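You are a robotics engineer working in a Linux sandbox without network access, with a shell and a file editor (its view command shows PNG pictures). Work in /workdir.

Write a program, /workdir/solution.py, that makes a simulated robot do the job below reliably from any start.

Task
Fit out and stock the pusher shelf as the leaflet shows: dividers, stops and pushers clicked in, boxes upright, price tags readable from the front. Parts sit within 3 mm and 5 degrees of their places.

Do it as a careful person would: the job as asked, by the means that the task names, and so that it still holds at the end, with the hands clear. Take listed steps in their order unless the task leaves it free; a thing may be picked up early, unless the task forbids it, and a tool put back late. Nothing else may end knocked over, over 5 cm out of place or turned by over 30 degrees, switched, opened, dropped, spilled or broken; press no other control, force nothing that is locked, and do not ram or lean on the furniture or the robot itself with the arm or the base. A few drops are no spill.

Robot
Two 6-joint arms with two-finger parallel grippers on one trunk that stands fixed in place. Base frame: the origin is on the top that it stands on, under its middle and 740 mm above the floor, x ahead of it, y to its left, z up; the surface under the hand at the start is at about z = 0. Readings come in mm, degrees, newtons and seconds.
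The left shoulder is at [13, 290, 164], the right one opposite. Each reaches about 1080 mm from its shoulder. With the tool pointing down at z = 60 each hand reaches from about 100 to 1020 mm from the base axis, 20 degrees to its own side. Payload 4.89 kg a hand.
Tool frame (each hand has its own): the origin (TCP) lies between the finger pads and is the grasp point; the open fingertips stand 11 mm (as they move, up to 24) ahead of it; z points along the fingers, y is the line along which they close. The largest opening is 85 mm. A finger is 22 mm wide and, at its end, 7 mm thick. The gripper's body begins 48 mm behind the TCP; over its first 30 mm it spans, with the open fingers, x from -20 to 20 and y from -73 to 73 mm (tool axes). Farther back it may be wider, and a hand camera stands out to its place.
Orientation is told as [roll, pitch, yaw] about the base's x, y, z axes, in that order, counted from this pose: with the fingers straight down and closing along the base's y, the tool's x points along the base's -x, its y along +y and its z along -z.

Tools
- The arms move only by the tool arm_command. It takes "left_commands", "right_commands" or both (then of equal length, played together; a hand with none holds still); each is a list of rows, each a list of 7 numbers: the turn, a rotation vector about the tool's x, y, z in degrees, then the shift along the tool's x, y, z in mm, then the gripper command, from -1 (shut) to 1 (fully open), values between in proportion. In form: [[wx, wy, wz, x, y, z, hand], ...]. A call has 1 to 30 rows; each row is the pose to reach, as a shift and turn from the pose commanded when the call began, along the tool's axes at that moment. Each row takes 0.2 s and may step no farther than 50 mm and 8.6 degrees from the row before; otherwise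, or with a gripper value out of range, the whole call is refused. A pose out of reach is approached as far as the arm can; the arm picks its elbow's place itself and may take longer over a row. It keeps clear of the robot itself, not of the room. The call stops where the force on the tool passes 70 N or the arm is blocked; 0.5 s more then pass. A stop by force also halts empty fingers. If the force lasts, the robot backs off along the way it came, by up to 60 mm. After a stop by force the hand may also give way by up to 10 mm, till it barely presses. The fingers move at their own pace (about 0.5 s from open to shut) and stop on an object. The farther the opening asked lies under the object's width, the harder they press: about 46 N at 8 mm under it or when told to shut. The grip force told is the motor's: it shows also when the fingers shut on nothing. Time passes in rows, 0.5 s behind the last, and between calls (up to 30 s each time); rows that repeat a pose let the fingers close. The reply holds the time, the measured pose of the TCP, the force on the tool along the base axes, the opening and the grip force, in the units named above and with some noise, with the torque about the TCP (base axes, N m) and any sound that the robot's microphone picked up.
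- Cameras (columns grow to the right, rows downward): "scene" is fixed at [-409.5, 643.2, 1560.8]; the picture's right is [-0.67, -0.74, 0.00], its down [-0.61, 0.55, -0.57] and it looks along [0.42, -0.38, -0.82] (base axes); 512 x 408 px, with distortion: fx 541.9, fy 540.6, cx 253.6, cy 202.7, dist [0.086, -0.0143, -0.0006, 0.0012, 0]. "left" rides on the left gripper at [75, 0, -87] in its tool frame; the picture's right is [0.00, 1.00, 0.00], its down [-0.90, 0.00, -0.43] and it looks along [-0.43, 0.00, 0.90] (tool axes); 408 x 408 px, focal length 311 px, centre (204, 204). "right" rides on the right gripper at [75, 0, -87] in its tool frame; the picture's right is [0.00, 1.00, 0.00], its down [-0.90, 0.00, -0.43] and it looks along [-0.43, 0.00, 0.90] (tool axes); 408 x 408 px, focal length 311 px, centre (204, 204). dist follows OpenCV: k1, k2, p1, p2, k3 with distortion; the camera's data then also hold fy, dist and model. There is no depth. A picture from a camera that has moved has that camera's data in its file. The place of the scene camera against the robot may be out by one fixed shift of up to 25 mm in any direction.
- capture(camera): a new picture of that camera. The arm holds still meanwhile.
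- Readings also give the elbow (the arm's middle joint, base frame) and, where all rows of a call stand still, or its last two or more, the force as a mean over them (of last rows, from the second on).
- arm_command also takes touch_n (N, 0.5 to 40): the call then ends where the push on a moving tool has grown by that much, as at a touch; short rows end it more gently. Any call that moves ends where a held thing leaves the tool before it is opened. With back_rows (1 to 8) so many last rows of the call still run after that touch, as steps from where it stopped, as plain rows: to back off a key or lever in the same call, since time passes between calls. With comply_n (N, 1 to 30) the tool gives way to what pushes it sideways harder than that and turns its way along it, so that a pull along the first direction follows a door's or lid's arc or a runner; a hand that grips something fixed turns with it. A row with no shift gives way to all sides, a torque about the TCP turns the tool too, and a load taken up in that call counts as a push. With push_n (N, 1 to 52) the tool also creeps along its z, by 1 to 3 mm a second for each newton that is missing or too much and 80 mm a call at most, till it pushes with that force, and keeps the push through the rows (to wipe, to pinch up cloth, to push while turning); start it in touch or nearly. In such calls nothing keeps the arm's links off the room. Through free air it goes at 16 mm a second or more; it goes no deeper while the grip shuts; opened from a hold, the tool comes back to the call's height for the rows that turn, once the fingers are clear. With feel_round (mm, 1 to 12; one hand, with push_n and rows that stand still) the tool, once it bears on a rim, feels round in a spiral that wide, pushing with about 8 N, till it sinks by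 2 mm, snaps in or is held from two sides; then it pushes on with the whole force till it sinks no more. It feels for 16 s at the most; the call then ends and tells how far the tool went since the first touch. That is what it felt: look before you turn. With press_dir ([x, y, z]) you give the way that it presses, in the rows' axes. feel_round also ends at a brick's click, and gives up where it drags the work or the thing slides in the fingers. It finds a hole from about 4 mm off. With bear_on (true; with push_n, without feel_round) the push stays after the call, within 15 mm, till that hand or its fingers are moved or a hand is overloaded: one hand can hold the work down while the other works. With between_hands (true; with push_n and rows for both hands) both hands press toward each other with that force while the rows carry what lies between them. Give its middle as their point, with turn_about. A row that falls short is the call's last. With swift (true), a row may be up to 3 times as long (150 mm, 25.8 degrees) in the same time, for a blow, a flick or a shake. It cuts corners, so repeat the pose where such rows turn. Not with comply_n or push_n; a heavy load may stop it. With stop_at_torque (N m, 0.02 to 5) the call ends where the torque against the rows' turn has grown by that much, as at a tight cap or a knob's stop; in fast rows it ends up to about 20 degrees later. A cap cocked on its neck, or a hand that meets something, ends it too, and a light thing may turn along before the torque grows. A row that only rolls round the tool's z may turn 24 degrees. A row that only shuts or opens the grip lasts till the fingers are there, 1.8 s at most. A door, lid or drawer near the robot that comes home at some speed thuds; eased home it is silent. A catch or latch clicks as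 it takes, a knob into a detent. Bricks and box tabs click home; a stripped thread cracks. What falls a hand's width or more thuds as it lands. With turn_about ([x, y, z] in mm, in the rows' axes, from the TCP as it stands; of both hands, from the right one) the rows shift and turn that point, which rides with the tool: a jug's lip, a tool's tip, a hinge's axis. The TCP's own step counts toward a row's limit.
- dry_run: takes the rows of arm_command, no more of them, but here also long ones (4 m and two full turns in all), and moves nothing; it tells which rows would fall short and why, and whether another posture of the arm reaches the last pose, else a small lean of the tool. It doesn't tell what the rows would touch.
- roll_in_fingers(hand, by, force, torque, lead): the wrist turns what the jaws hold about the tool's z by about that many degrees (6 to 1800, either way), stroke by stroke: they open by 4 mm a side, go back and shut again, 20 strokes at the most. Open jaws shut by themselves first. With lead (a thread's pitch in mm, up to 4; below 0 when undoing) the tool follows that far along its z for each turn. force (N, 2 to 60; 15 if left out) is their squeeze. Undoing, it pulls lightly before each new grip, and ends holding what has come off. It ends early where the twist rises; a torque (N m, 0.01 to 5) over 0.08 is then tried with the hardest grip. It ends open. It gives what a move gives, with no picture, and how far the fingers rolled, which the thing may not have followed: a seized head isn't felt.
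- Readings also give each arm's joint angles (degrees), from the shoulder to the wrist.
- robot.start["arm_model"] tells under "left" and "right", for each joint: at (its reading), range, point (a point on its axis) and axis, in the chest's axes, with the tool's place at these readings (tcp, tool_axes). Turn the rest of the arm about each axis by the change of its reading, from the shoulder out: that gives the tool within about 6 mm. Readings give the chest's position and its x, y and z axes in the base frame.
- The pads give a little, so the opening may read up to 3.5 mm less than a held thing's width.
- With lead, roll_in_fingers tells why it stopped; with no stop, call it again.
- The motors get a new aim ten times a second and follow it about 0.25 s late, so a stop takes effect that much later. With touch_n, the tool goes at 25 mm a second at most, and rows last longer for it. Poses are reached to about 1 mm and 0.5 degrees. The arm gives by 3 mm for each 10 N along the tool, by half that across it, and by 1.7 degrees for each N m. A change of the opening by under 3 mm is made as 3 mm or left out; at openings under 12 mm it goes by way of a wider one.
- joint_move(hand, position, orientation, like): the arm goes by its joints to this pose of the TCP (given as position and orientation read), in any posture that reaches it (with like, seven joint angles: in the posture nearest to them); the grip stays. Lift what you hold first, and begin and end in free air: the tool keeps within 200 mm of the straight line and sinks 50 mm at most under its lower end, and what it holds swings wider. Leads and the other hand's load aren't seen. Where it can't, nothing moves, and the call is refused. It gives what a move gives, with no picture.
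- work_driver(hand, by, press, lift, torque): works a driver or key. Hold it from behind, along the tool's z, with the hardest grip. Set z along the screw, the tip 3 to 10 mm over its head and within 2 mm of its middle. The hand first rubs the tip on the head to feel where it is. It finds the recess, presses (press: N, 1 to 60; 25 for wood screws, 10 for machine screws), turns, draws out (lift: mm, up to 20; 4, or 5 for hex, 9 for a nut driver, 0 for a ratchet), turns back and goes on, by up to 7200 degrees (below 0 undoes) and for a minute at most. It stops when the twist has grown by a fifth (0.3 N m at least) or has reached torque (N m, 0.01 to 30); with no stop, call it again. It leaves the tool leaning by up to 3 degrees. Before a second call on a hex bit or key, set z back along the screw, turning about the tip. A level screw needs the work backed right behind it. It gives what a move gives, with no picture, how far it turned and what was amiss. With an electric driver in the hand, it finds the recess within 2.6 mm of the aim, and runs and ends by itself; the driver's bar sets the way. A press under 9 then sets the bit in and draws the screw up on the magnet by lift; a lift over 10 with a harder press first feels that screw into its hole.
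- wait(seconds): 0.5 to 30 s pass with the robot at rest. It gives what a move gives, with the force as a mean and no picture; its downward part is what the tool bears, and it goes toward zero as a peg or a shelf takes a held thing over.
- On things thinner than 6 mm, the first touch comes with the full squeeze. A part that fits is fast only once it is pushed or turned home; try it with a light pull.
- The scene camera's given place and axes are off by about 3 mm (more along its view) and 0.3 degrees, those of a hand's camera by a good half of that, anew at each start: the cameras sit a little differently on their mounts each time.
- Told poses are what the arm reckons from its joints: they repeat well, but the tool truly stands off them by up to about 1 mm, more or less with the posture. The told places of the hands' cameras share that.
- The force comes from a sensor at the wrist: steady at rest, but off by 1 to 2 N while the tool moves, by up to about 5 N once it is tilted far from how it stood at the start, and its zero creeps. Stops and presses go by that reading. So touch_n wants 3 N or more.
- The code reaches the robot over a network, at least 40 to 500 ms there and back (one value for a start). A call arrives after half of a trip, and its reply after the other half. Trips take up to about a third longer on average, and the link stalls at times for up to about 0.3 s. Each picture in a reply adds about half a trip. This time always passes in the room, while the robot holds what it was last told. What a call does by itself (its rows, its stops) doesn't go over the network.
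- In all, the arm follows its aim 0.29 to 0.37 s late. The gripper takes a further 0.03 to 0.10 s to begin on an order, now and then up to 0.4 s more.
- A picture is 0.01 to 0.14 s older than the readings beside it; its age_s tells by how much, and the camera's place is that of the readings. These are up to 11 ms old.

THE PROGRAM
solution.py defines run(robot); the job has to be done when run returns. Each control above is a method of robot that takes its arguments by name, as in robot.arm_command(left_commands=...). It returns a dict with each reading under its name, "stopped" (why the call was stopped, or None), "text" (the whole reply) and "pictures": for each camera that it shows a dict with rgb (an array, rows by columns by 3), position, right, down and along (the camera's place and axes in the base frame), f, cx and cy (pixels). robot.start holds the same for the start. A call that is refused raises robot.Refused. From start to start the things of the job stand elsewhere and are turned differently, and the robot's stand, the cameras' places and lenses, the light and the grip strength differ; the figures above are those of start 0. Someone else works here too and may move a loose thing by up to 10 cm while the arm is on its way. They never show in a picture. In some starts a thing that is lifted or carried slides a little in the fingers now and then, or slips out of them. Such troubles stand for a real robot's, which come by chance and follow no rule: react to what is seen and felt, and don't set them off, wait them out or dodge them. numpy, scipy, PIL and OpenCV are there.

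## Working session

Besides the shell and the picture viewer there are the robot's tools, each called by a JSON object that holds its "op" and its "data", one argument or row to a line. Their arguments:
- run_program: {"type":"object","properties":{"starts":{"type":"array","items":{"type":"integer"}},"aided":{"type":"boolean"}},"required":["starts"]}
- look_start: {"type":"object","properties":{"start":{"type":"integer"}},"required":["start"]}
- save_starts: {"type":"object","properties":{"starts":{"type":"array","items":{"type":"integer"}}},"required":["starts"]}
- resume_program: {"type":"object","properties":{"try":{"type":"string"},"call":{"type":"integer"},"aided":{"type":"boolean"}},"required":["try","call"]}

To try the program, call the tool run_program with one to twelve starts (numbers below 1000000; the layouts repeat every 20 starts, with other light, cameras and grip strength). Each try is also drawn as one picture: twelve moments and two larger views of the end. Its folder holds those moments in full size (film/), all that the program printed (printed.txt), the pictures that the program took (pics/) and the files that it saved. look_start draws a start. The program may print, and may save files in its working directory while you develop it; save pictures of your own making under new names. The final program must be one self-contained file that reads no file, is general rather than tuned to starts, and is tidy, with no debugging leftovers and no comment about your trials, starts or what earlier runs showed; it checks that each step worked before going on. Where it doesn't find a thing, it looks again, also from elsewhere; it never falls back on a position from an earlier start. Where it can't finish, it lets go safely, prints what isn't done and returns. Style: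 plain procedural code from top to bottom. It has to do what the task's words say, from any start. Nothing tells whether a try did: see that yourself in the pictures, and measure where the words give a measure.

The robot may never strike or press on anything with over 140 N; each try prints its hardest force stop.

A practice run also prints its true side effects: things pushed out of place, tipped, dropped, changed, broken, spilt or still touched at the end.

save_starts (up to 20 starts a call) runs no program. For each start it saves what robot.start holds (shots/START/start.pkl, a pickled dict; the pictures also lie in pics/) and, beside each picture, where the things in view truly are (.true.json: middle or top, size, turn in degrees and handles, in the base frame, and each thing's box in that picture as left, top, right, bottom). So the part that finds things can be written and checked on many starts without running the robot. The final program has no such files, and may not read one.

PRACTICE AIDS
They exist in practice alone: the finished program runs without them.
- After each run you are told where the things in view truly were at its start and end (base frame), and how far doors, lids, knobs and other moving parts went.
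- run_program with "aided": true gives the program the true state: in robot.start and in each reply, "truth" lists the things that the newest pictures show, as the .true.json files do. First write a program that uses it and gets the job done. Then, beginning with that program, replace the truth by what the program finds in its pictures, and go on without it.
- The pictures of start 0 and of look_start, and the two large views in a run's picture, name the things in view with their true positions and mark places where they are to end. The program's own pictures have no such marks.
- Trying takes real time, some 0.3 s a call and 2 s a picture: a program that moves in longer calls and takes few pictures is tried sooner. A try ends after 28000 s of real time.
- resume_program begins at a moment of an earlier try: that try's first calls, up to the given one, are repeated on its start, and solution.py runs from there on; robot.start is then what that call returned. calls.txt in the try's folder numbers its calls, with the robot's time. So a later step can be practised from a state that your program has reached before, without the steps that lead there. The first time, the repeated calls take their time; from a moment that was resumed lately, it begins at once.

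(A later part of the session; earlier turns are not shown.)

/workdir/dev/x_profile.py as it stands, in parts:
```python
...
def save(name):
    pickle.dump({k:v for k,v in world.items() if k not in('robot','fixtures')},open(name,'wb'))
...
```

{"op": "run_program", "data": {
  "starts": [83,84,91,92,94,97,100,101,105,122]
}}

```text
start 83: the program ran to its end; ended at 1032 s after 626 calls; force stops 0; side effects: none; picture: runs/036_start83/film.png
truly, at the start (base frame, mm): mini zip bag box middle [316.0, -326.0, 45.0], turned -95.0 degrees; mini zip bag box middle [487.0, -286.0, 45.0], turned -81.0 degrees; red price tag middle [221.0, -452.0, 8.0], turned -67.0 degrees; ice cube bag box middle [389.0, -336.0, 45.0], turned -113.0 degrees; ice cube bag box middle [405.0, -431.0, 45.0], turned -7.0 degrees; blue price tag middle [200.0, -270.0, 8.0], turned 25.0 degrees; bag clip box middle [307.0, -252.0, 45.0], turned -87.0 degrees; bag clip box middle [404.0, -251.0, 45.0], turned -114.0 degrees; green price tag middle [116.0, -244.0, 8.0], turned -81.0 degrees; shelf divider middle [188.0, 214.0, 27.0], turned -19.0 degrees; shelf divider middle [280.0, 218.0, 27.0], turned -7.0 degrees; shelf divider middle [438.0, 189.0, 27.0], turned -16.0 degrees; shelf divider middle [359.0, 217.0, 27.0], turned -12.0 degrees; front stop middle [259.0, 450.0, 18.0], turned -12.0 degrees; lane pusher middle [179.0, 336.0, 33.0], turned -102.0 degrees; front stop middle [394.0, 329.0, 18.0], turned -16.0 degrees
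truly, at the end (base frame, mm): mini zip bag box middle [329.0, 22.0, 73.0], turned -90.0 degrees; mini zip bag box middle [297.0, 25.0, 73.0], turned -91.0 degrees; red price tag middle [233.0, 25.0, 30.0], turned -90.0 degrees; ice cube bag box middle [297.0, -48.0, 73.0], turned -90.0 degrees; ice cube bag box middle [330.0, -47.0, 73.0], turned 90.0 degrees; blue price tag middle [232.0, -47.0, 30.0], turned -90.0 degrees; bag clip box middle [329.0, -121.0, 73.0], turned -89.0 degrees; bag clip box middle [297.0, -121.0, 73.0], turned -90.0 degrees; green price tag middle [233.0, -119.0, 30.0], turned -90.0 degrees; shelf divider middle [349.0, -12.0, 49.0], turned -90.0 degrees; shelf divider middle [349.0, -84.0, 49.0], turned -90.0 degrees; shelf divider middle [349.0, -156.0, 49.0], turned -90.0 degrees; shelf divider middle [349.0, 60.0, 49.0], turned -90.0 degrees; front stop middle [277.0, -48.0, 40.0], turned -90.0 degrees; lane pusher middle [370.0, -120.0, 55.0], turned -90.0 degrees; front stop middle [277.0, 24.0, 40.0], turned -90.0 degrees
The white divider slipped out of the left hand.
A red box doesn't sit right and is put in again.

start 84: the program ran to its end; ended at 839 s after 537 calls; force stops 0; side effects: none; picture: runs/036_start84/film.png
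truly, at the start (base frame, mm): mini zip bag box middle [275.0, -228.0, 45.0], turned -98.0 degrees; mini zip bag box middle [445.0, -181.0, 45.0], turned -91.0 degrees; ice cube bag box middle [345.0, -245.0, 45.0], turned -93.0 degrees; ice cube bag box middle [310.0, -376.0, 45.0], turned -104.0 degrees; bag clip box middle [285.0, -149.0, 45.0], turned -90.0 degrees; bag clip box middle [388.0, -155.0, 45.0], turned -85.0 degrees; shelf divider middle [169.0, 213.0, 27.0], turned 6.0 degrees; shelf divider middle [264.0, 300.0, 27.0], turned -5.0 degrees; shelf divider middle [337.0, 307.0, 27.0], turned -6.0 degrees; shelf divider middle [432.0, 316.0, 27.0], turned 14.0 degrees; front stop middle [166.0, 478.0, 18.0], turned -9.0 degrees; lane pusher middle [195.0, 421.0, 33.0], turned -81.0 degrees; front stop middle [251.0, 509.0, 18.0], turned 32.0 degrees; lane pusher middle [291.0, 449.0, 33.0], turned -95.0 degrees; front stop middle [347.0, 545.0, 18.0], turned 11.0 degrees; lane pusher middle [356.0, 429.0, 33.0], turned -98.0 degrees
truly, at the end (base frame, mm): mini zip bag box middle [297.0, 124.0, 73.0], turned -90.0 degrees; mini zip bag box middle [329.0, 124.0, 73.0], turned -90.0 degrees; red price tag middle [233.0, 123.0, 30.0], turned -90.0 degrees; ice cube bag box middle [296.0, 52.0, 73.0], turned -90.0 degrees; ice cube bag box middle [329.0, 53.0, 73.0], turned -90.0 degrees; blue price tag middle [233.0, 52.0, 30.0], turned -90.0 degrees; bag clip box middle [296.0, -19.0, 73.0], turned -90.0 degrees; bag clip box middle [329.0, -19.0, 73.0], turned -90.0 degrees; green price tag middle [232.0, -19.0, 30.0], turned -90.0 degrees; shelf divider middle [349.0, 88.0, 49.0], turned -90.0 degrees; shelf divider middle [349.0, 160.0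, 49.0], turned -90.0 degrees; shelf divider middle [349.0, -56.0, 49.0], turned -90.0 degrees; shelf divider middle [349.0, 16.0, 49.0], turned -90.0 degrees; front stop middle [277.0, -20.0, 40.0], turned -90.0 degrees; lane pusher middle [370.0, -20.0, 55.0], turned -90.0 degrees; front stop middle [277.0, 52.0, 40.0], turned -90.0 degrees

start 91: the program ran to its end; ended at 1038 s after 634 calls; force stops 0; side effects: none; picture: runs/036_start91/film.png
truly, at the start (base frame, mm): mini zip bag box middle [322.0, -252.0, 45.0], turned -103.0 degrees; mini zip bag box middle [404.0, -255.0, 45.0], turned -68.0 degrees; red price tag middle [228.0, -383.0, 8.0], turned -77.0 degrees; ice cube bag box middle [295.0, -374.0, 45.0], turned -126.0 degrees; ice cube bag box middle [432.0, -368.0, 45.0], turned -90.0 degrees; bag clip box middle [295.0, -147.0, 45.0], turned 133.0 degrees; bag clip box middle [389.0, -130.0, 45.0], turned -113.0 degrees; shelf divider middle [142.0, 281.0, 27.0], turned -12.0 degrees; shelf divider middle [239.0, 299.0, 27.0], turned 27.0 degrees; shelf divider middle [318.0, 306.0, 27.0], turned -4.0 degrees; shelf divider middle [405.0, 276.0, 27.0], turned -2.0 degrees; front stop middle [182.0, 516.0, 18.0], turned -21.0 degrees; lane pusher middle [224.0, 435.0, 18.0], turned 62.0 degrees; front stop middle [372.0, 457.0, 18.0], turned 14.0 degrees; lane pusher middle [311.0, 447.0, 33.0], turned -97.0 degrees; front stop middle [444.0, 472.0, 18.0], turned 12.0 degrees
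truly, at the end (base frame, mm): mini zip bag box middle [294.0, 124.0, 73.0], turned -90.0 degrees; mini zip bag box middle [328.0, 125.0, 73.0], turned -90.0 degrees; red price tag middle [232.0, 125.0, 30.0], turned -90.0 degrees; ice cube bag box middle [294.0, 53.0, 73.0], turned -90.0 degrees; ice cube bag box middle [327.0, 51.0, 73.0], turned 91.0 degrees; blue price tag middle [232.0, 53.0, 30.0], turned -90.0 degrees; bag clip box middle [296.0, -21.0, 73.0], turned 90.0 degrees; bag clip box middle [329.0, -20.0, 73.0], turned -90.0 degrees; green price tag middle [232.0, -20.0, 30.0], turned -90.0 degrees; shelf divider middle [349.0, 160.0, 49.0], turned -90.0 degrees; shelf divider middle [349.0, 88.0, 49.0], turned -90.0 degrees; shelf divider middle [349.0, -56.0, 49.0], turned -90.0 degrees; shelf divider middle [349.0, 16.0, 49.0], turned -90.0 degrees; front stop middle [277.0, -20.0, 40.0], turned 90.0 degrees; lane pusher middle [370.0, -20.0, 55.0], turned -90.0 degrees; front stop middle [277.0, 124.0, 40.0], turned -90.0 degrees
The green tag slipped out of the left hand.
The blue box slipped out of the right hand.

start 92: the program ran to its end; ended at 936 s after 555 calls; force stops 0; side effects: none; picture: runs/036_start92/film.png
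truly, at the start (base frame, mm): mini zip bag box middle [306.0, -346.0, 45.0], turned -74.0 degrees; mini zip bag box middle [386.0, -354.0, 45.0], turned -126.0 degrees; ice cube bag box middle [284.0, -458.0, 45.0], turned -106.0 degrees; ice cube bag box middle [492.0, -421.0, 45.0], turned -102.0 degrees; bag clip box middle [294.0, -245.0, 45.0], turned -27.0 degrees; bag clip box middle [417.0, -237.0, 45.0], turned -161.0 degrees; shelf divider middle [165.0, 142.0, 27.0], turned 11.0 degrees; shelf divider middle [257.0, 212.0, 27.0], turned 17.0 degrees; shelf divider middle [322.0, 217.0, 27.0], turned -6.0 degrees; shelf divider middle [417.0, 197.0, 27.0], turned -9.0 degrees; front stop middle [211.0, 422.0, 18.0], turned 28.0 degrees; lane pusher middle [133.0, 271.0, 33.0], turned -114.0 degrees; front stop middle [300.0, 431.0, 18.0], turned 23.0 degrees; lane pusher middle [242.0, 345.0, 33.0], turned -105.0 degrees; front stop middle [481.0, 321.0, 18.0], turned 31.0 degrees; lane pusher middle [317.0, 347.0, 33.0], turned -112.0 degrees
truly, at the end (base frame, mm): mini zip bag box middle [297.0, 24.0, 73.0], turned -90.0 degrees; mini zip bag box middle [330.0, 24.0, 73.0], turned -90.0 degrees; red price tag middle [232.0, 24.0, 30.0], turned -90.0 degrees; ice cube bag box middle [297.0, -48.0, 73.0], turned -90.0 degrees; ice cube bag box middle [329.0, -47.0, 73.0], turned -90.0 degrees; blue price tag middle [232.0, -48.0, 30.0], turned -90.0 degrees; bag clip box middle [330.0, -120.0, 73.0], turned 91.0 degrees; bag clip box middle [297.0, -120.0, 73.0], turned -90.0 degrees; green price tag middle [232.0, -120.0, 30.0], turned -90.0 degrees; shelf divider middle [349.0, -12.0, 49.0], turned -90.0 degrees; shelf divider middle [349.0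, -84.0, 49.0], turned -90.0 degrees; shelf divider middle [349.0, -156.0, 49.0], turned -90.0 degrees; shelf divider middle [349.0, 60.0, 49.0], turned -90.0 degrees; front stop middle [277.0, -120.0, 40.0], turned -90.0 degrees; lane pusher middle [370.0, -120.0, 55.0], turned -90.0 degrees; front stop middle [277.0, -48.0, 40.0], turned -90.0 degrees

start 94: the program ran to its end; ended at 1017 s after 606 calls; force stops 0; side effects: none; picture: runs/036_start94/film.png
truly, at the start (base frame, mm): mini zip bag box middle [307.0, -357.0, 45.0], turned 168.0 degrees; mini zip bag box middle [428.0, -351.0, 45.0], turned -115.0 degrees; ice cube bag box middle [432.0, -429.0, 45.0], turned -127.0 degrees; blue price tag middle [106.0, -195.0, 8.0], turned -118.0 degrees; bag clip box middle [299.0, -263.0, 45.0], turned -98.0 degrees; bag clip box middle [377.0, -273.0, 45.0], turned -90.0 degrees; green price tag middle [186.0, -279.0, 8.0], turned 7.0 degrees; shelf divider middle [128.0, 112.0, 27.0], turned 30.0 degrees; shelf divider middle [237.0, 187.0, 27.0], turned 27.0 degrees; shelf divider middle [326.0, 190.0, 27.0], turned -7.0 degrees; shelf divider middle [395.0, 195.0, 27.0], turned -13.0 degrees; front stop middle [162.0, 351.0, 18.0], turned -10.0 degrees; lane pusher middle [118.0, 235.0, 33.0], turned -52.0 degrees; front stop middle [190.0, 298.0, 18.0], turned -10.0 degrees; lane pusher middle [286.0, 349.0, 33.0], turned -88.0 degrees; front stop middle [455.0, 403.0, 18.0], turned -5.0 degrees
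truly, at the end (base frame, mm): mini zip bag box middle [330.0, 24.0, 73.0], turned -90.0 degrees; mini zip bag box middle [297.0, 24.0, 73.0], turned -90.0 degrees; red price tag middle [232.0, 24.0, 30.0], turned -90.0 degrees; ice cube bag box middle [297.0, -47.0, 73.0], turned -90.0 degrees; ice cube bag box middle [329.0, -48.0, 73.0], turned -90.0 degrees; blue price tag middle [232.0, -48.0, 30.0], turned -90.0 degrees; bag clip box middle [297.0, -120.0, 73.0], turned -90.0 degrees; bag clip box middle [330.0, -122.0, 73.0], turned -90.0 degrees; green price tag middle [232.0, -120.0, 30.0], turned -90.0 degrees; shelf divider middle [349.0, -12.0, 49.0], turned 90.0 degrees; shelf divider middle [349.0, -156.0, 49.0], turned 90.0 degrees; shelf divider middle [349.0, -84.0, 49.0], turned -90.0 degrees; shelf divider middle [349.0, 60.0, 49.0], turned -90.0 degrees; front stop middle [277.0, -120.0, 40.0], turned -90.0 degrees; lane pusher middle [370.0, -48.0, 55.0], turned -90.0 degrees; front stop middle [277.0, -48.0, 40.0], turned -90.0 degrees
A blue box doesn't sit right and is put in again.

start 97: the program ran to its end; ended at 815 s after 505 calls; force stops 0; side effects: none; picture: runs/036_start97/film.png
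truly, at the start (base frame, mm): mini zip bag box middle [295.0, -328.0, 45.0], turned -103.0 degrees; mini zip bag box middle [411.0, -330.0, 45.0], turned -86.0 degrees; red price tag middle [207.0, -439.0, 8.0], turned -121.0 degrees; ice cube bag box middle [306.0, -465.0, 45.0], turned 16.0 degrees; ice cube bag box middle [395.0, -414.0, 45.0], turned -79.0 degrees; bag clip box middle [313.0, -236.0, 45.0], turned -74.0 degrees; bag clip box middle [384.0, -247.0, 45.0], turned -97.0 degrees; green price tag middle [184.0, -320.0, 8.0], turned 175.0 degrees; shelf divider middle [203.0, 221.0, 27.0], turned 28.0 degrees; shelf divider middle [292.0, 217.0, 27.0], turned 3.0 degrees; shelf divider middle [330.0, 210.0, 27.0], turned 1.0 degrees; shelf divider middle [407.0, 206.0, 27.0], turned -18.0 degrees; front stop middle [221.0, 403.0, 18.0], turned 34.0 degrees; lane pusher middle [222.0, 342.0, 33.0], turned -74.0 degrees; front stop middle [285.0, 405.0, 18.0], turned -3.0 degrees; lane pusher middle [317.0, 340.0, 33.0], turned -92.0 degrees
truly, at the end (base frame, mm): mini zip bag box middle [298.0, 24.0, 73.0], turned -90.0 degrees; mini zip bag box middle [329.0, 23.0, 73.0], turned -90.0 degrees; red price tag middle [232.0, 24.0, 30.0], turned -90.0 degrees; ice cube bag box middle [297.0, -49.0, 73.0], turned 90.0 degrees; ice cube bag box middle [331.0, -48.0, 73.0], turned 90.0 degrees; blue price tag middle [233.0, -48.0, 30.0], turned -90.0 degrees; bag clip box middle [297.0, -119.0, 73.0], turned -90.0 degrees; bag clip box middle [329.0, -120.0, 73.0], turned -90.0 degrees; green price tag middle [233.0, -121.0, 30.0], turned -90.0 degrees; shelf divider middle [349.0, -84.0, 49.0], turned 90.0 degrees; shelf divider middle [349.0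, -12.0, 49.0], turned -90.0 degrees; shelf divider middle [349.0, 60.0, 49.0], turned -90.0 degrees; shelf divider middle [349.0, -156.0, 49.0], turned -90.0 degrees; front stop middle [277.0, -120.0, 40.0], turned -90.0 degrees; front stop middle [277.0, -48.0, 40.0], turned -90.0 degrees; lane pusher middle [370.0, 24.0, 55.0], turned -90.0 degrees

start 100: the program ran to its end; ended at 894 s after 512 calls; force stops 0; side effects: none; picture: runs/036_start100/film.png
truly, at the start (base frame, mm): mini zip bag box middle [281.0, -316.0, 45.0], turned -99.0 degrees; mini zip bag box middle [458.0, -319.0, 45.0], turned -152.0 degrees; red price tag middle [255.0, -480.0, 8.0], turned -62.0 degrees; ice cube bag box middle [368.0, -343.0, 45.0], turned 179.0 degrees; ice cube bag box middle [477.0, -429.0, 45.0], turned -71.0 degrees; bag clip box middle [286.0, -239.0, 45.0], turned -49.0 degrees; bag clip box middle [414.0, -228.0, 45.0], turned -86.0 degrees; green price tag middle [334.0, -403.0, 8.0], turned -93.0 degrees; shelf divider middle [113.0, 114.0, 27.0], turned 31.0 degrees; shelf divider middle [202.0, 207.0, 27.0], turned -5.0 degrees; shelf divider middle [303.0, 220.0, 27.0], turned -4.0 degrees; shelf divider middle [420.0, 188.0, 27.0], turned -14.0 degrees; front stop middle [164.0, 338.0, 18.0], turned -28.0 degrees; lane pusher middle [233.0, 346.0, 18.0], turned 29.0 degrees; front stop middle [439.0, 311.0, 18.0], turned -6.0 degrees; lane pusher middle [299.0, 337.0, 33.0], turned -90.0 degrees
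truly, at the end (base frame, mm): mini zip bag box middle [328.0, 24.0, 73.0], turned -90.0 degrees; mini zip bag box middle [298.0, 23.0, 73.0], turned -90.0 degrees; red price tag middle [233.0, 24.0, 30.0], turned -90.0 degrees; ice cube bag box middle [330.0, -48.0, 73.0], turned -90.0 degrees; ice cube bag box middle [297.0, -47.0, 73.0], turned -90.0 degrees; blue price tag middle [233.0, -48.0, 30.0], turned -90.0 degrees; bag clip box middle [330.0, -120.0, 73.0], turned 90.0 degrees; bag clip box middle [297.0, -121.0, 73.0], turned -90.0 degrees; green price tag middle [232.0, -119.0, 30.0], turned -90.0 degrees; shelf divider middle [349.0, 60.0, 49.0], turned 90.0 degrees; shelf divider middle [349.0, -12.0, 49.0], turned -90.0 degrees; shelf divider middle [349.0, -156.0, 49.0], turned -90.0 degrees; shelf divider middle [349.0, -84.0, 49.0], turned -90.0 degrees; front stop middle [277.0, -120.0, 40.0], turned -90.0 degrees; lane pusher middle [370.0, -120.0, 55.0], turned -90.0 degrees; front stop middle [277.0, 24.0, 40.0], turned -90.0 degrees

start 101: the program ran to its end; ended at 882 s after 525 calls; force stops 0; side effects: none; picture: runs/036_start101/film.png
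truly, at the start (base frame, mm): mini zip bag box middle [298.0, -329.0, 45.0], turned -168.0 degrees; mini zip bag box middle [439.0, -241.0, 45.0], turned -78.0 degrees; red price tag middle [209.0, -407.0, 8.0], turned 143.0 degrees; ice cube bag box middle [308.0, -461.0, 45.0], turned -95.0 degrees; ice cube bag box middle [425.0, -337.0, 45.0], turned -60.0 degrees; blue price tag middle [122.0, -208.0, 8.0], turned -145.0 degrees; bag clip box middle [317.0, -254.0, 45.0], turned -106.0 degrees; bag clip box middle [373.0, -243.0, 45.0], turned -87.0 degrees; green price tag middle [204.0, -329.0, 8.0], turned -154.0 degrees; shelf divider middle [128.0, 135.0, 27.0], turned 3.0 degrees; shelf divider middle [227.0, 182.0, 27.0], turned -13.0 degrees; shelf divider middle [293.0, 194.0, 27.0], turned -8.0 degrees; shelf divider middle [400.0, 186.0, 27.0], turned 31.0 degrees; front stop middle [291.0, 442.0, 18.0], turned 4.0 degrees; lane pusher middle [122.0, 294.0, 18.0], turned 159.0 degrees; front stop middle [355.0, 293.0, 18.0], turned 25.0 degrees
truly, at the end (base frame, mm): mini zip bag box middle [330.0, 25.0, 73.0], turned -90.0 degrees; mini zip bag box middle [296.0, 24.0, 73.0], turned -90.0 degrees; red price tag middle [232.0, 24.0, 30.0], turned -90.0 degrees; ice cube bag box middle [296.0, -48.0, 73.0], turned -90.0 degrees; ice cube bag box middle [329.0, -47.0, 73.0], turned -90.0 degrees; blue price tag middle [233.0, -47.0, 30.0], turned -90.0 degrees; bag clip box middle [330.0, -119.0, 73.0], turned -90.0 degrees; bag clip box middle [295.0, -119.0, 73.0], turned -90.0 degrees; green price tag middle [232.0, -120.0, 30.0], turned -90.0 degrees; shelf divider middle [349.0, 60.0, 49.0], turned 90.0 degrees; shelf divider middle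 [349.0, -156.0, 49.0], turned -90.0 degrees; shelf divider middle [349.0, -84.0, 49.0], turned -90.0 degrees; shelf divider middle [349.0, -12.0, 49.0], turned -90.0 degrees; front stop middle [277.0, -120.0, 40.0], turned -90.0 degrees; lane pusher middle [370.0, -120.0, 55.0], turned -90.0 degrees; front stop middle [277.0, 24.0, 40.0], turned -90.0 degrees

start 105: the program ran to its end; ended at 1373 s after 908 calls; force stops 0; side effects: none; picture: runs/036_start105/film.png
truly, at the start (base frame, mm): mini zip bag box middle [325.0, -287.0, 45.0], turned -92.0 degrees; mini zip bag box middle [408.0, -279.0, 45.0], turned -75.0 degrees; ice cube bag box middle [286.0, -432.0, 45.0], turned 24.0 degrees; ice cube bag box middle [437.0, -411.0, 45.0], turned -88.0 degrees; blue price tag middle [193.0, -168.0, 8.0], turned -99.0 degrees; bag clip box middle [300.0, -209.0, 45.0], turned -63.0 degrees; bag clip box middle [367.0, -196.0, 45.0], turned -98.0 degrees; green price tag middle [90.0, -236.0, 8.0], turned -110.0 degrees; shelf divider middle [221.0, 199.0, 27.0], turned -29.0 degrees; shelf divider middle [330.0, 261.0, 27.0], turned -8.0 degrees; shelf divider middle [403.0, 251.0, 27.0], turned 12.0 degrees; front stop middle [220.0, 448.0, 6.0], turned -172.0 degrees; lane pusher middle [223.0, 355.0, 18.0], turned -165.0 degrees; front stop middle [376.0, 383.0, 18.0], turned -24.0 degrees; lane pusher middle [316.0, 383.0, 33.0], turned -93.0 degrees; front stop middle [284.0, 453.0, 6.0], turned 90.0 degrees
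truly, at the end (base frame, mm): mini zip bag box middle [296.0, 74.0, 73.0], turned -90.0 degrees; mini zip bag box middle [329.0, 75.0, 73.0], turned 90.0 degrees; red price tag middle [232.0, 75.0, 30.0], turned -90.0 degrees; ice cube bag box middle [296.0, 2.0, 73.0], turned 90.0 degrees; ice cube bag box middle [329.0, 3.0, 73.0], turned 90.0 degrees; blue price tag middle [232.0, 2.0, 30.0], turned -90.0 degrees; bag clip box middle [328.0, -69.0, 73.0], turned -90.0 degrees; bag clip box middle [296.0, -70.0, 73.0], turned -90.0 degrees; green price tag middle [232.0, -70.0, 30.0], turned -90.0 degrees; shelf divider middle [349.0, 110.0, 49.0], turned 90.0 degrees; shelf divider middle [349.0, -106.0, 49.0], turned -90.0 degrees; shelf divider middle [349.0, -34.0, 49.0], turned -90.0 degrees; shelf divider middle [349.0, 38.0, 49.0], turned -90.0 degrees; front stop middle [277.0, -70.0, 40.0], turned 91.0 degrees; lane pusher middle [370.0, -70.0, 55.0], turned -90.0 degrees; front stop middle [277.0, 74.0, 40.0], turned -90.0 degrees
The blue box slipped out of the right hand.

start 122: the program ran to its end; ended at 998 s after 614 calls; force stops 0; side effects: none; picture: runs/036_start122/film.png
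truly, at the start (base frame, mm): mini zip bag box middle [296.0, -250.0, 45.0], turned -84.0 degrees; mini zip bag box middle [476.0, -129.0, 45.0], turned -72.0 degrees; red price tag middle [324.0, -392.0, 8.0], turned -66.0 degrees; ice cube bag box middle [166.0, -296.0, 45.0], turned -78.0 degrees; ice cube bag box middle [480.0, -256.0, 45.0], turned -119.0 degrees; blue price tag middle [245.0, -154.0, 8.0], turned 52.0 degrees; bag clip box middle [308.0, -146.0, 45.0], turned -84.0 degrees; bag clip box middle [402.0, -150.0, 45.0], turned -140.0 degrees; green price tag middle [221.0, -226.0, 8.0], turned -84.0 degrees; shelf divider middle [130.0, 252.0, 27.0], turned -13.0 degrees; shelf divider middle [276.0, 295.0, 27.0], turned 10.0 degrees; shelf divider middle [337.0, 319.0, 27.0], turned -9.0 degrees; shelf divider middle [404.0, 277.0, 27.0], turned 7.0 degrees; front stop middle [152.0, 511.0, 18.0], turned 2.0 degrees; lane pusher middle [211.0, 435.0, 33.0], turned -105.0 degrees; front stop middle [330.0, 503.0, 18.0], turned 1.0 degrees
truly, at the end (base frame, mm): mini zip bag box middle [296.0, 124.0, 73.0], turned -90.0 degrees; mini zip bag box middle [329.0, 124.0, 73.0], turned -90.0 degrees; red price tag middle [232.0, 124.0, 30.0], turned -90.0 degrees; ice cube bag box middle [330.0, 53.0, 73.0], turned -90.0 degrees; ice cube bag box middle [296.0, 53.0, 73.0], turned -90.0 degrees; blue price tag middle [232.0, 52.0, 30.0], turned -90.0 degrees; bag clip box middle [297.0, -20.0, 73.0], turned -90.0 degrees; bag clip box middle [329.0, -20.0, 73.0], turned -90.0 degrees; green price tag middle [232.0, -20.0, 30.0], turned -90.0 degrees; shelf divider middle [349.0, 88.0, 49.0], turned -90.0 degrees; shelf divider middle [349.0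, 160.0, 49.0], turned 90.0 degrees; shelf divider middle [349.0, 16.0, 49.0], turned -90.0 degrees; shelf divider middle [349.0, -56.0, 49.0], turned -90.0 degrees; front stop middle [277.0, -20.0, 40.0], turned 90.0 degrees; lane pusher middle [370.0, -20.0, 55.0], turned -90.0 degrees; front stop middle [277.0, 52.0, 40.0], turned -90.0 degrees
The white divider slipped out of the left hand.
The orange stop slipped out of the left hand.
```

```bash
cd /workdir && ls runs/036_start83 runs/036_start83/film && ls runs/036_start83/pics | tail -8 && cat src/c_parts.py && tail -5 runs/036_start83/calls.txt
```

```text
runs/036_start83:
calls.txt
film
film.png
pics
printed.txt
solution.py

runs/036_start83/film:
00_0s.png
01_37s.png
02_77s.png
03_127s.png
04_178s.png
05_251s.png
06_352s.png
07_488s.png
08_670s.png
09_785s.png
10_921s.png
11_1032s.png
669_left.json
669_left.png
672_left.json
672_left.png
675_left.json
675_left.png
678_left.json
678_left.png


# ---------------------------------------------------------------- the job's things
# A part's frame lies in the middle of its underside, with x toward the back of the shelf once it is in place.

UNKNOWN, TABLE, WHITE, BLACK, RED, ORANGE, GREEN, BLUE, MIXED = range(9)
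COLOUR_NAMES = {WHITE: "white", BLACK: "black", RED: "red", ORANGE: "orange", GREEN: "green", BLUE: "blue"}


def resting(solids, down):
    """The pose in which a part rests on z = 0 with about this side down."""
    planes = ConvexHull(np.vstack([body["corners"] for body in solids])).equations
    plane = planes[np.argmax(planes[:, :3] @ down)]
    return frame((0, 0, -plane[3]), Rotation.align_vectors([-UP], [plane[:3]])[0].as_rotvec(degrees=True))


def part(solids, downs, alike, twins, grips):
    """downs: the sides it can rest on. alike: half turns that keep its shape. twins: those that change nothing at all."""
    points = skin(solids, 1.5)
    probes, apart = [], np.full(len(points), np.inf)
    while len(probes) < 50:
        probes.append(points[apart.argmax()])
        apart = np.minimum(apart, norm(points - probes[-1], axis=1))
    middle = (points.min(0) + points.max(0)) / 2
    turns = {name: frame(middle) @ frame(turn=180 * axis) @ frame(-middle) for name, axis in zip("xyz", np.eye(3))}
    return {"solids": solids, "points": points, "probes": np.array(probes), "marks": outline_marks(solids, 3),
            "middle": middle, "rests": [resting(solids, down) for down in downs], "grips": grips,
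            "alike": [np.eye(4)] + [turns[name] for name in alike], "twins": [np.eye(4)] + [turns[name] for name in twins]}


# A grip is the axis along which the fingers close, the width there, and the points that may lie on the pads' middle line.
PARTS = {
    "divider": part([block((-80, 80), (-8, 8), (0, 7)), prism(blade(79.5, 7, 54, 13.5), 1, (-1.5, 1.5))],
                    [(0, 0, -1), (0, 1, 0.14)], "z", "z",
                    [(1, 3, [(x, 0, 44) for x in (0, -25, 25)]),
                     (2, 7, [(x, y, 3.5) for x in (-55, 55) for y in (-4.5, 4.5)])]),
    "stop": part([block((-8, 8), (-23, 23), (0, 7)), prism(blade(23, 7, 36, 6), 0, (-2.1, 2.1))],
                 [(0, 0, -1), (1, 0, 0.2), (0, 1, 0)], "z", "z",
                 [(0, 4.2, [(0, 0, 25)]), (1, 46, [(0, 0, 10), (0, 0, 15)])]),
    "pusher": part([block((-18, -14.5), (-21.7, 21.7), (6, 66)), block((-14.5, 18), (-19, 19), (6, 10)),
                    block((-18, 18), (11.7, 16.5), (0, 6)), block((-18, 18), (-16.5, -11.7), (0, 6)),
                    prism(ring((-2, 21.7), 12), 1, (-9, 9))],
                   [(0, 0, -1), (-1, 0, 0), (0.12, 1, 0), (0.12, -1, 0), (0.87, 0, 0.5)], "", "",
                   [(1, 18, [(-2, 0, 22), (2, 0, 22), (0, 0, 27)]), (0, 3.5, [(-16.25, 0, 55)]),
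                    (1, 43.4, [(-16, 0, 50), (-16, 0, 25)]), (1, 38, [(6, 0, 8)])]),
    "tag": part([block((-15, 15), (-26, 26), (0, 16))], [(0, 0, -1), (1, 0, 0), (0, 1, 0)], "xyz", "",
                [(0, 30, [(0, 0, 11)]), (1, 52, [(0, 0, 11)])]),
    "box": part([block((-15, 15), (-28, 28), (0, 90))], [(0, 0, -1), (1, 0, 0), (0, 1, 0)], "xyz", "z",
                [(1, 56, [(0, 0, 84), (0, 0, 80), (0, 0, 60)]), (0, 30, [(0, 0, 80), (0, 0, 60)])]),
}
PRINT_SIZE = {"tag": (22.5, 44.5), "box": (5.2, 50.2)}
STOCK = ([("box", colour, 2) for colour in (RED, BLUE, GREEN)] + [("tag", colour, 1) for colour in (RED, BLUE, GREEN)]
         + [("stop", ORANGE, 3), ("pusher", BLACK, 3), ("divider", WHITE, 4)])

# The shelf's frame lies in the middle of its top, with x toward its back.
SHELF_TOP, POCKET_DEPTH, LANES, LANE_WALLS = 28.0, 6.0, (72.0, 0.0, -72.0), (108.0, 36.0, -36.0, -108.0)
SHELF = [block((-114, 114), (-126, 126), (-SHELF_TOP, 0)), block((12, 35), (-148, 148), (-SHELF_TOP, -19))]
POCKETS = ([(26, wall, 80.4, 8.4) for wall in LANE_WALLS] + [(-46, lane, 8.4, 23.4) for lane in LANES]
           + [(-91, lane, 15.4, 26.4) for lane in LANES] + [(47, lane + side, 18.4, 2.9) for lane in LANES for side in (-14, 14)])
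LEAFLET = [prism([(-97, 0), (97, 0), (38, 265)], 1, (-210, 210))]

# All that the program knows while it runs. What it hasn't found yet stands nowhere.
NOWHERE = frame((5000, 0, 0))
world = {}
622 1022.3 s arm_command
623 1022.4 s capture
624 1026.0 s dry_run
625 1031.0 s arm_command
626 1032.3 s arm_command
```

```bash
cd /workdir && cat src/g_job.py
```

```text
# ---------------------------------------------------------------- finding things

def table_stations(hand):
    stations = (((320, 300, 380), (190, 300, 0)), ((210, 100, 380), (160, 90, 0)), ((330, 0, 430), (330, 0, 0)),
                ((420, 230, 400), (400, 230, 0)), ((440, 450, 400), (420, 450, 0)), ((340, 520, 380), (210, 500, 0)))
    return [(np.multiply(place, (1, SIDE[hand], 1)), np.multiply(target, (1, SIDE[hand], 1)), 0) for place, target in stations]


def stations_round(target, headings, height, aside):
    return [(target + apply(frame(turn=(0, 0, heading)), (-aside, 0, height)), target, heading) for heading in headings]


def survey():
    """Find the shelf, the leaflet and the loose parts, and settle how each camera sits on its hand."""
    views = []
    for hand in HANDS:
        if not travel(hand, camera_over(*table_stations(hand)[0])):
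            raise Stuck(f"the {hand} camera can't be brought over the table")
        views.append(look(hand))
        learn_table_colour(hand, views[-1:])
        read_colours(views[-1])
        search(views[-1:], [entry for entry in STOCK if entry[0] == "box"])
    for hand in HANDS:
        views += look_from(hand, table_stations(hand)[1:])
        learn_table_colour(hand, [view for view in views if view["hand"] == hand])
    for view in views:
        read_colours(view)
    for again in (False, True):
        if again:
            views += look_from("right", stations_round(np.array([350, 0, 0]), (-70, 0, 70), 450, 60))
        shelf = find_footprint(views, (114, 126), SHELF_TOP, (180, -250), (460, 250))
        leaflet = find_footprint(views, (97, 210), 0, (450, -320), (750, 320))
        if shelf is not None and leaflet is not None:
            break
    else:
        raise Stuck("the shelf and the leaflet weren't both found")
    world["leaflet"], world["shelf"], seen_by = leaflet, shelf, {}
    learn_table_outline(views)
    for hand in HANDS[::-1]:
        for height, aside in ((250, 100), (300, 50)):
            views += look_from(hand, stations_round(shelf[:3, 3], SIDE[hand] * np.array([-85, 0, 85, 170]), height, aside))
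            seen_by[hand], share = fit_shelf(hand, [view for view in views if view["hand"] == hand], shelf)
            if share > 0.55:
                break
        else:
            raise Stuck(f"the shelf's pockets don't show clearly to the {hand} camera")
    world["shelf"] = between(*seen_by.values(), 0.5)
    world["shelf"][2, 3] = SHELF_TOP
    for hand in HANDS:
        world["offset"][hand] = world["shelf"] @ inv(seen_by[hand])
        world["aim"][hand] = world["offset"][hand] @ world["aim"][hand]
    del world["fixtures"]
    for place in ((-290, -110, 300), (-240, -150, 260), (-330, -40, 340)):
        seen = look_from("left", [(apply(leaflet, place), apply(leaflet, (-75, -110, 50)), 0)])
        world["lanes"] = seen and read_lane_colours(seen[0])
        if world["lanes"]:
            break
    else:
        raise Stuck("the order of the goods can't be read from the leaflet")
    take_stock(views)


def take_stock(views):
    """Find all loose things anew."""
    world["things"], world["failed"] = [thing for thing in world["things"] if thing["place"]], []
    update(views)
    find_lost(views=views)


def all_found():
    return not any(missing(kind, colour) for kind, colour, _ in STOCK)


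def update(views, any_pose=False):
    """Bring the list of loose things in line with new pictures. Tells where things have gone from."""
    left_from = []
    for thing in loose_things():
        seeing = [view for view in views if shows(view, thing)]
        bare = agreement(thing, seeing)[1] if seeing else 0
        if bare > 0.17:
            moved = fit(thing, seeing)
            if convincing(moved, seeing):
                left_from += [middle_of(thing)] * int(gap(thing["pose"], moved["pose"])[0] > 5)
                thing.update(moved)
            elif bare > 0.3:
                left_from.append(middle_of(thing))
                forget(thing)
    known = len(world["things"])
    search(views, any_pose=any_pose)
    older, new = [thing for thing in world["things"][:known] if not thing["place"]], world["things"][known:]
    for thing in new:
        orient(thing, views)
    for thing in [thing for thing in older if any(overlap(thing, other) for other in new)]:
        left_from.append(middle_of(thing))
        forget(thing)
    return left_from


def forget(thing):
    world["things"] = [other for other in world["things"] if other is not thing]


def find_lost(near=None, views=()):
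    """Look for missing things: round the place where they were last, then over the whole table from new sides."""
    views = list(views)
    rounds = [(hand, table_stations(hand)) for hand in HANDS if not views or near is not None]
    rounds += [(hand, stations_round(np.array([x, SIDE[hand] * y, 0]), (-60, 60), 380, 70))
               for y, x in itertools.product((380, 130), (430, 220)) for hand in HANDS]
    if near is not None:
        hand = HANDS[int(near[1] < 0)] if abs(near[1]) > 200 else world["active"]
        centre = np.array([max(near[0], 160), near[1], 0])
        rounds.sort(key=lambda entry: entry[0] != hand)
        rounds.insert(0, (hand, stations_round(centre, (-60, 0, 60), 350, 0) + stations_round(centre, (-150, 150), 340, 100)))
    for hand, stations in rounds:
        if all_found():
            return
        if hand not in world["held"]:
            views += look_from(hand, stations)
            update(views, any_pose=len(views) > 2)


def sits_right(thing, views):
    seen = seen_by_print(thing, views)
    return seen is not None and any(max(np.divide(gap(seen["pose"], goal), (2.2, 3.5))) < 1
                                    for _, goal in shelf_goals(thing["kind"], thing["place"]))


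def inspect_shelf(hand, views=()):
    """Look at the tags and boxes in the shelf from three sides. Those that don't sit right count as loose again."""
    goods = [thing for thing in world["things"] if thing["place"] and thing["kind"] in PRINT_SIZE]
    if goods:
        views = [*views, *look_from(hand, stations_round(apply(world["shelf"], (-30, 0, 60)), (-85, 0, 85), 230, 70))]
    for thing in [thing for thing in goods if not sits_right(thing, views)]:
        print(f"A {name_of(thing)} doesn't sit right and is put in again.")
        seen = seen_by_print(thing, views)
        thing.update(seen or {}, place=None)
        if seen is None:
            forget(thing)
    if len([thing for thing in world["things"] if thing["kind"] in PRINT_SIZE and over_shelf(points_of(thing))]) < len(goods):
        find_lost(world["shelf"][:3, 3], views)


# ---------------------------------------------------------------- taking and setting down

def name_of(thing):
    return f"{COLOUR_NAMES[thing['colour']]} {thing['kind']}"


def holds(hand, grasp, force=1):
    opening = world["reply"][hand + "_opening"]
    return world["reply"][hand + "_finger_force"] > force and max(1, grasp["width"] - 9.5) < opening < grasp["width"] + 2.5


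def shut_fingers(hand, grasp):
    """Grip with the full force. A carton, which a blow would dent, is only touched at first and then squeezed in small steps."""
    opening, carton = world["opening"][hand], grasp["kind"] == "box"
    if carton:
        set_opening(hand, grasp["width"] - 0.3)
    for squeeze in (3.45, 6.6, 9.7) if carton else (10,):
        set_opening(hand, max(0, grasp["width"] - squeeze))
        if holds(hand, grasp, 4):
            return True
    set_opening(hand, opening)
    return False


def shut_roughly(hand, grasp):
    """Shut the fingers till they bear, on a carton step by step, and note the width that they find."""
    opening = world["opening"][hand]
    for asked in np.arange(grasp["width"] - 0.3, 22, -3.15) if grasp["kind"] == "box" else (0,):
        set_opening(hand, asked)
        grasp["width"] = world["reply"][hand + "_opening"]
        if holds(hand, grasp, 4):
            return True
    set_opening(hand, opening)
    return False


def track(thing, views):
    """Fit the thing that is about to be taken. False if it or another one is no longer where it was."""
    before = thing["pose"]
    gone = update(views[-1:])
    if not gone and any(shows(view, thing) for view in views):
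        fitted = refit(thing, views)
        own, bare = agreement(thing, views[-1:])
        if convincing(fitted, views[-1:]):
            thing.update(fitted)
            orient(thing, views)
        elif shows(views[-1], thing) and (own < 0.35 or bare > 0.1 or thing.get("glimpsed")):
            gone = [middle_of(thing)]
            forget(thing)
    if gone and not all_found():
        rise(views[-1]["hand"])
        find_lost(gone[0], views[-1:])
    distance, angle = gap(before, thing["pose"])
    return not gone and distance < 4 and angle < 5


def take(plan):
    """Look at the thing from high and from low, and lift it. True if it is in the hand.

    A grasp that fails though the thing was seen in its place isn't tried again.
    """
    hand, thing, grasp = plan["hand"], plan["thing"], plan["grasp"]
    way, maps = legs(plan["tool"], plan["way"], 10), relief()
    low = next((k for k in range(3, len(way)) if margin_of(hand_points(way[k], OPEN), maps) >= 8), len(way) - 1)
    views = [look(hand)]
    if not track(thing, views):
        return False
    came_down = drive(hand, [*way[low + 1::4][::-1], way[low]])
    if not came_down or track(thing, views + [look(hand)]):
        if came_down and close_on(hand, thing, grasp, plan["opening"], [plan["tool"]] + way[:low + 1]):
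            return lift(hand, plan["way"])
        world["failed"].append((hand, plan["tool"], 12))
    nearest = np.argmin([gap(pose, tool_of(hand))[0] for pose in way])
    if gap(way[nearest], tool_of(hand))[0] < 15:
        drive(hand, way[nearest::4] + way[-1:])
    rise(hand)
    return False


def close_on(hand, thing, grasp, opening, way):
    """Feel down the way, shifted to where the thing was last seen, and shut the fingers on it."""
    way = [thing["pose"] @ grasp["grip"] @ inv(way[0]) @ pose for pose in way[::-1]]
    set_opening(hand, opening)
    drive(hand, way[:1])
    drive(hand, way[1:], touch_n=7)
    if gap(tool_of(hand), way[-1])[0] < 3:
        reached = tool_of(hand)
        if (shut_roughly if "rough" in grasp else shut_fingers)(hand, grasp):
            off = inv(way[-1]) @ reached
            grip = grasp["grip"] @ frame(off[:3, 3] * (1, 0, 1), turn_of(off) * (0, 1, 0))
            world["held"][hand] = {**grasp, "grip": grip, "colour": thing["colour"]}
            forget(thing)
            return True
    drive(hand, way[::-3] + way[:1])
    return False


def lift(hand, way):
    drive(hand, [raised(world["aim"][hand], 16)], 8) and drive(hand, way, 30)
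    return still_held(hand)


def still_held(hand):
    """Whether the hand still has its part. If not, the part is looked for, and what it may have hit is looked over."""
    if holds(hand, world["held"][hand]):
        return True
    held, near = world["held"].pop(hand), tool_of(hand)[:3, 3]
    print(f"The {name_of(held)} slipped out of the {hand} hand.")
    set_opening(hand, release_opening(held))
    rise(hand)
    find_lost(near)
    if norm((near - world["shelf"][:3, 3])[:2]) < 280:
        inspect_shelf(hand)
    return False


def bring_over(hand, goal):
    """Carry the held part over its goal. Gives the way up from there, or None."""
    held, maps = world["held"][hand], relief()
    tool = goal @ held["grip"]
    way = way_out(hand, tool, release_opening(held), maps, load_of(held), idle_arm(other_of(hand)))
    return way if way and travel(hand, way[-1], [*way[-2::-1], tool], maps) else None


def lower(hand, goal, way):
    """Lower the held part till it bears, by feel wherever it may hang lower than it should. Tells how far above its goal it stops."""
    held, maps = world["held"][hand], relief()
    tool = goal @ held["grip"]
    free = next((height for height in range(6, 130, 8) if margin_of(load_points(hand, raised(tool, height)), maps) >= 8
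                 and margin_of(hand_points(raised(tool, height), held["width"]), maps) >= 8), 130)
    if drive(hand, [*way[-2::-1], raised(tool, min(free + SLIDE, way[0][2, 3] - tool[2, 3]))], 35):
        drive(hand, [raised(tool, 9)], 10, touch_n=4) and drive(hand, [raised(tool, -1.5)], 2.5, touch_n=4)
    return height_over(hand, goal)


def height_over(hand, goal):
    return tool_of(hand)[2, 3] - (goal @ world["held"][hand]["grip"])[2, 3]


def heard_click():
    return "snap" in str(world["reply"].get("heard"))


def push_home(hand, goal, force):
    """Push the held part into its pocket, feeling round for it if the part may stand on the rim."""
    down = [float(value) for value in -world["aim"][hand][2, :3]]
    if not heard_click() and height_over(hand, goal) > POCKET_DEPTH - 2:
        command(hand, [world["aim"][hand]] * 10, push_n=force, feel_round=4, press_dir=down)
    if not heard_click() and holds(hand, world["held"][hand]):
        command(hand, [world["aim"][hand]] * 10, push_n=force, press_dir=down)
    return heard_click()


def let_go(hand, pose, place, way):
    held = world["held"].pop(hand)
    thing = {"kind": held["kind"], "colour": held["colour"], "pose": pose, "place": place, "set down": True}
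    world["things"].append(thing)
    set_opening(hand, release_opening(held))
    shift = tool_of(hand)[:3, 3] - (pose @ held["grip"])[:3, 3]
    drive(hand, [frame(shift * (1, 1, 0)) @ pose for pose in way], 30)
    return thing


def put_on_table(hand, planned=()):
    """Set the held part down on a free spot: as planned, else upright if the grip allows, at worst just as it hangs."""
    held = world["held"][hand]
    resting = itertools.chain(planned, best_goals(hand, table_goals))
    for goals, may_turn in ((resting, "rough" in held), (best_goals(hand, hanging_goals), True)):
        for goal in goals:
            way = bring_over(hand, goal)
            if way and holds(hand, held):
                lower(hand, goal, way)
            if not still_held(hand):
                return
            if way:
                thing = let_go(hand, goal, None, way)
                if may_turn:
                    forget(thing)
                    find_lost(goal[:3, 3])
                return
    raise Stuck(f"there is no spot for the {name_of(held)}")


def put_in_shelf(hand, place):
    """Bring the held part to its place in the shelf, or else back to the table.

    Tags and boxes are set in and then looked at; all other parts have to click.
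    """
    held = world["held"][hand]
    goals = [(joint_travel(hand, tool_of(hand), goal @ held["grip"]) / 400, goal) for _, goal in shelf_goals(held["kind"], place)]
    goal = best_goal(hand, held, goals, relief(), idle_arm(other_of(hand)))[1]
    goal = min(goals, key=lambda entry: entry[0])[1] if goal is None else goal
    way = bring_over(hand, goal)
    if way and holds(hand, held):
        if lower(hand, goal, way) < SLIDE and holds(hand, held):
            if held["kind"] == "tag" and height_over(hand, goal) > 2:
                push_home(hand, goal, 12)
            if held["kind"] in PRINT_SIZE:
                seated = held["kind"] == "box" or height_over(hand, goal) < 2
                thing = let_go(hand, goal, place if seated else None, way)
                set_opening(hand, OPEN)
                view = look(hand)
                if seated and (print_offset(thing, view) is None or not sits_right(thing, [view])):
                    inspect_shelf(hand, [view])
                return
            if push_home(hand, goal, 48):
                let_go(hand, goal, place, way)
                return
        drive(hand, way, 30)
    if still_held(hand):
        put_on_table(hand)


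def slide_of(hand, thing):
    """How far (mm or degrees) both cameras show the held thing to have slid between the pads. Its pose and grip are noted anew."""
    views = [look(either) for either in HANDS]
    seen = fit(thing, views, (0, 2, 4), (12, 8, 5, 3, 2), tool_of(hand))
    slide = max(gap(seen["pose"], thing["pose"]))
    if slide < 4 or seen["matched"] < 30 or not convincing(seen, views):
        return 0
    thing["pose"], world["held"][hand]["grip"] = seen["pose"], inv(seen["pose"]) @ tool_of(hand)
    return slide


def hand_over(giver, goal, grasp):
    """Hold the part out and take it with the other hand. True if that hand has it then."""
    taker, held = other_of(giver), world["held"][giver]
    if not travel(giver, goal @ held["grip"]) or not holds(giver, held):
        return False
    thing = {**held, "pose": tool_of(giver) @ inv(held["grip"])}
    way = [thing["pose"] @ grasp["grip"] @ frame((0, 0, -back)) for back in (0, 20, 40, STANDOFF)]
    world["opening"][taker] = OPEN
    passed = (travel(taker, way[-1], way[:1]) and holds(giver, held) and slide_of(giver, thing) < 10
              and close_on(taker, thing, grasp, grasp["width"] + 14, way))
    if passed:
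        del world["held"][giver]
        set_opening(giver, release_opening(held))
        drive(giver, [world["aim"][giver] @ frame((0, 0, -STANDOFF))], 25)
    park(giver if passed else taker)
    return passed


# ---------------------------------------------------------------- the job

def start_on(loose, place):
    """Bring a hand over a thing for the best plan that the arm can follow. Gives that plan, or None."""
    world["refused"] = []
    for plans in choices(loose, place):
        for plan in itertools.islice(plans, 20):
            hand, way = plan["hand"], plan["way"]
            park(other_of(hand))
            world["opening"][hand], world["active"] = OPEN, hand
            if travel(hand, way[-1], [*way[-2::-1], plan["tool"]]):
                return plan
            world["refused"].append((hand, plan["tool"], 5))
    return None


def next_plan(kind, colour, place):
    """Start on a plan for such a part. If it is missing or out of reach, all loose things are looked for anew."""
    for anew in (False, True, True):
        if anew:
            take_stock([view for hand in HANDS for view in look_from(hand, table_stations(hand))])
        loose = [thing for thing in loose_things() if (thing["kind"], thing["colour"]) == (kind, colour)]
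        if loose and (plan := start_on(loose, place)):
            return plan
    raise Stuck(f"no {COLOUR_NAMES[colour]} {kind} " + ("can be got at" if loose else "can be found"))


def advance(kind, colour, place):
    """Take one thing and bring it where it helps most to get such a part to this place in the shelf."""
    plan = next_plan(kind, colour, place)
    hand = plan["hand"]
    world["tried"].append((hand, plan["tool"], 20))
    if not take(plan):
        return
    if plan["to"] == "hand" and hand_over(hand, plan["goal"], plan["second"]):
        hand = world["active"] = other_of(hand)
    if not still_held(hand):
        return
    if plan["to"] == "shelf" or hand != plan["hand"]:
        put_in_shelf(hand, place)
    else:
        put_on_table(hand, [plan["goal"]] if plan["to"] == "table" else [])


def steps():
    """The leaflet's steps in their order: kind, colour and place in the shelf."""
    goods = list(zip(world["lanes"], LANES))
    return ([("divider", WHITE, (26, wall, -POCKET_DEPTH)) for wall in LANE_WALLS[::-1]]
            + [("tag", colour, (-91, lane, -POCKET_DEPTH)) for colour, lane in goods]
            + [("stop", ORANGE, (-46, lane, -POCKET_DEPTH)) for lane in LANES]
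            + [("box", goods[lane][0], (row, LANES[lane], 0)) for row in (-27, 6) for lane in (0, 2, 1)]
            + [("pusher", BLACK, (47, lane, -POCKET_DEPTH)) for lane in LANES])


def open_steps():
    filled = [thing["place"] for thing in world["things"]]
    return [step for step in steps() if step[2] not in filled]


def stock_shelf():
    """Work on the first step that is open till none is left. The shelf is looked over before the pushers go in, and at the end."""
    tries = {step: [] for step in steps()}
    while open_steps():
        kind, colour, place = step = open_steps()[0]
        world["tried"] = tries[step]
        if len(tries[step]) == 16:
            raise Stuck(f"no {COLOUR_NAMES[colour]} {kind} could be brought to its place")
        advance(kind, colour, place)
        if not open_steps() or (kind, open_steps()[0][0]) == ("box", "pusher"):
            inspect_shelf(world["active"])


def begin(robot):
    world.clear()
    world.update({"robot": robot, "reply": robot.start, "aim": {hand: tool_pose(robot.start, hand) for hand in HANDS},
                  "opening": dict.fromkeys(HANDS, OPEN), "mount": dict.fromkeys(HANDS, np.eye(4)),
                  "offset": dict.fromkeys(HANDS, np.eye(4)), "table colour": {}, "far edge": np.inf, "shelf": NOWHERE,
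                  "leaflet": NOWHERE, "lanes": None, "things": [], "held": {}, "active": "left"})
    for hand in HANDS:
        drive(hand, [raised(tool_of(hand), max(0, 340 - tool_of(hand)[2, 3]))])


def withdraw(hand):
    """Set down what the hand may still hold, on what is right under it if there is no better spot, and take the arm aside."""
    with contextlib.suppress(Stuck):
        if hand in world["held"]:
            put_on_table(hand)
    if hand in world["held"]:
        high = world["aim"][hand]
        if not drive(hand, [raised(high, -high[2, 3])], 10, touch_n=4):
            set_opening(hand, release_opening(world["held"].pop(hand)))
        drive(hand, [high], 30)
    park(hand)


def run(robot):
    try:
        begin(robot)
        survey()
        stock_shelf()
    except (Stuck, robot.Refused) as reason:
        print("Stopped:", reason)
    for hand in sorted(HANDS, key=lambda hand: hand not in world["held"]):
        try:
            withdraw(hand)
        except (Stuck, robot.Refused) as reason:
            print("Not done: clearing the hand:", reason)
    if not world["lanes"]:
        print("Not done: the whole job.")
    for kind, colour, (x, y, _) in open_steps() if world["lanes"] else ():
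        print(f"Not done: the {COLOUR_NAMES[colour]} {kind} {x:+.0f} mm back and {y:+.0f} mm left of the shelf's middle.")
```

```bash
cd /workdir && cat > dev/endview.py <<'EOF'
import sys, glob, os
from PIL import Image, ImageDraw
runs = sorted(glob.glob('runs/%s_start*' % sys.argv[1]), key=lambda d: int(d.split('start')[1]))
for part, group in enumerate((runs[:4], runs[4:7], runs[7:])):
    if not group: continue
    sheet = Image.new('RGB', (408*3, 408*len(group)))
    for r, d in enumerate(group):
        pics = sorted(glob.glob(d + '/pics/*.png'), key=lambda p: int(os.path.basename(p).split('_')[0]))[-3:]
        for c, p in enumerate(pics):
            im = Image.open(p).convert('RGB').crop((52, 52, 356, 356)).resize((408, 408), Image.LANCZOS)
            ImageDraw.Draw(im).text((4, 4), os.path.basename(d) + ' ' + os.path.basename(p), fill=(255, 255, 0))
            sheet.paste(im, (408*c, 408*r))
    sheet.save('view/end_%s_%d.png' % (sys.argv[1], part))
EOF
python3 dev/endview.py 036; ls view/end_036*; grep -il "thud\|snap" runs/036_*/calls.txt | head; head -5 runs/036_start83/calls.txt
```

```text
view/end_036_0.png
view/end_036_1.png
view/end_036_2.png
1 1.1 s arm_command
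2 2.0 s arm_command
3 2.2 s dry_run
4 4.7 s arm_command
5 4.8 s capture
```

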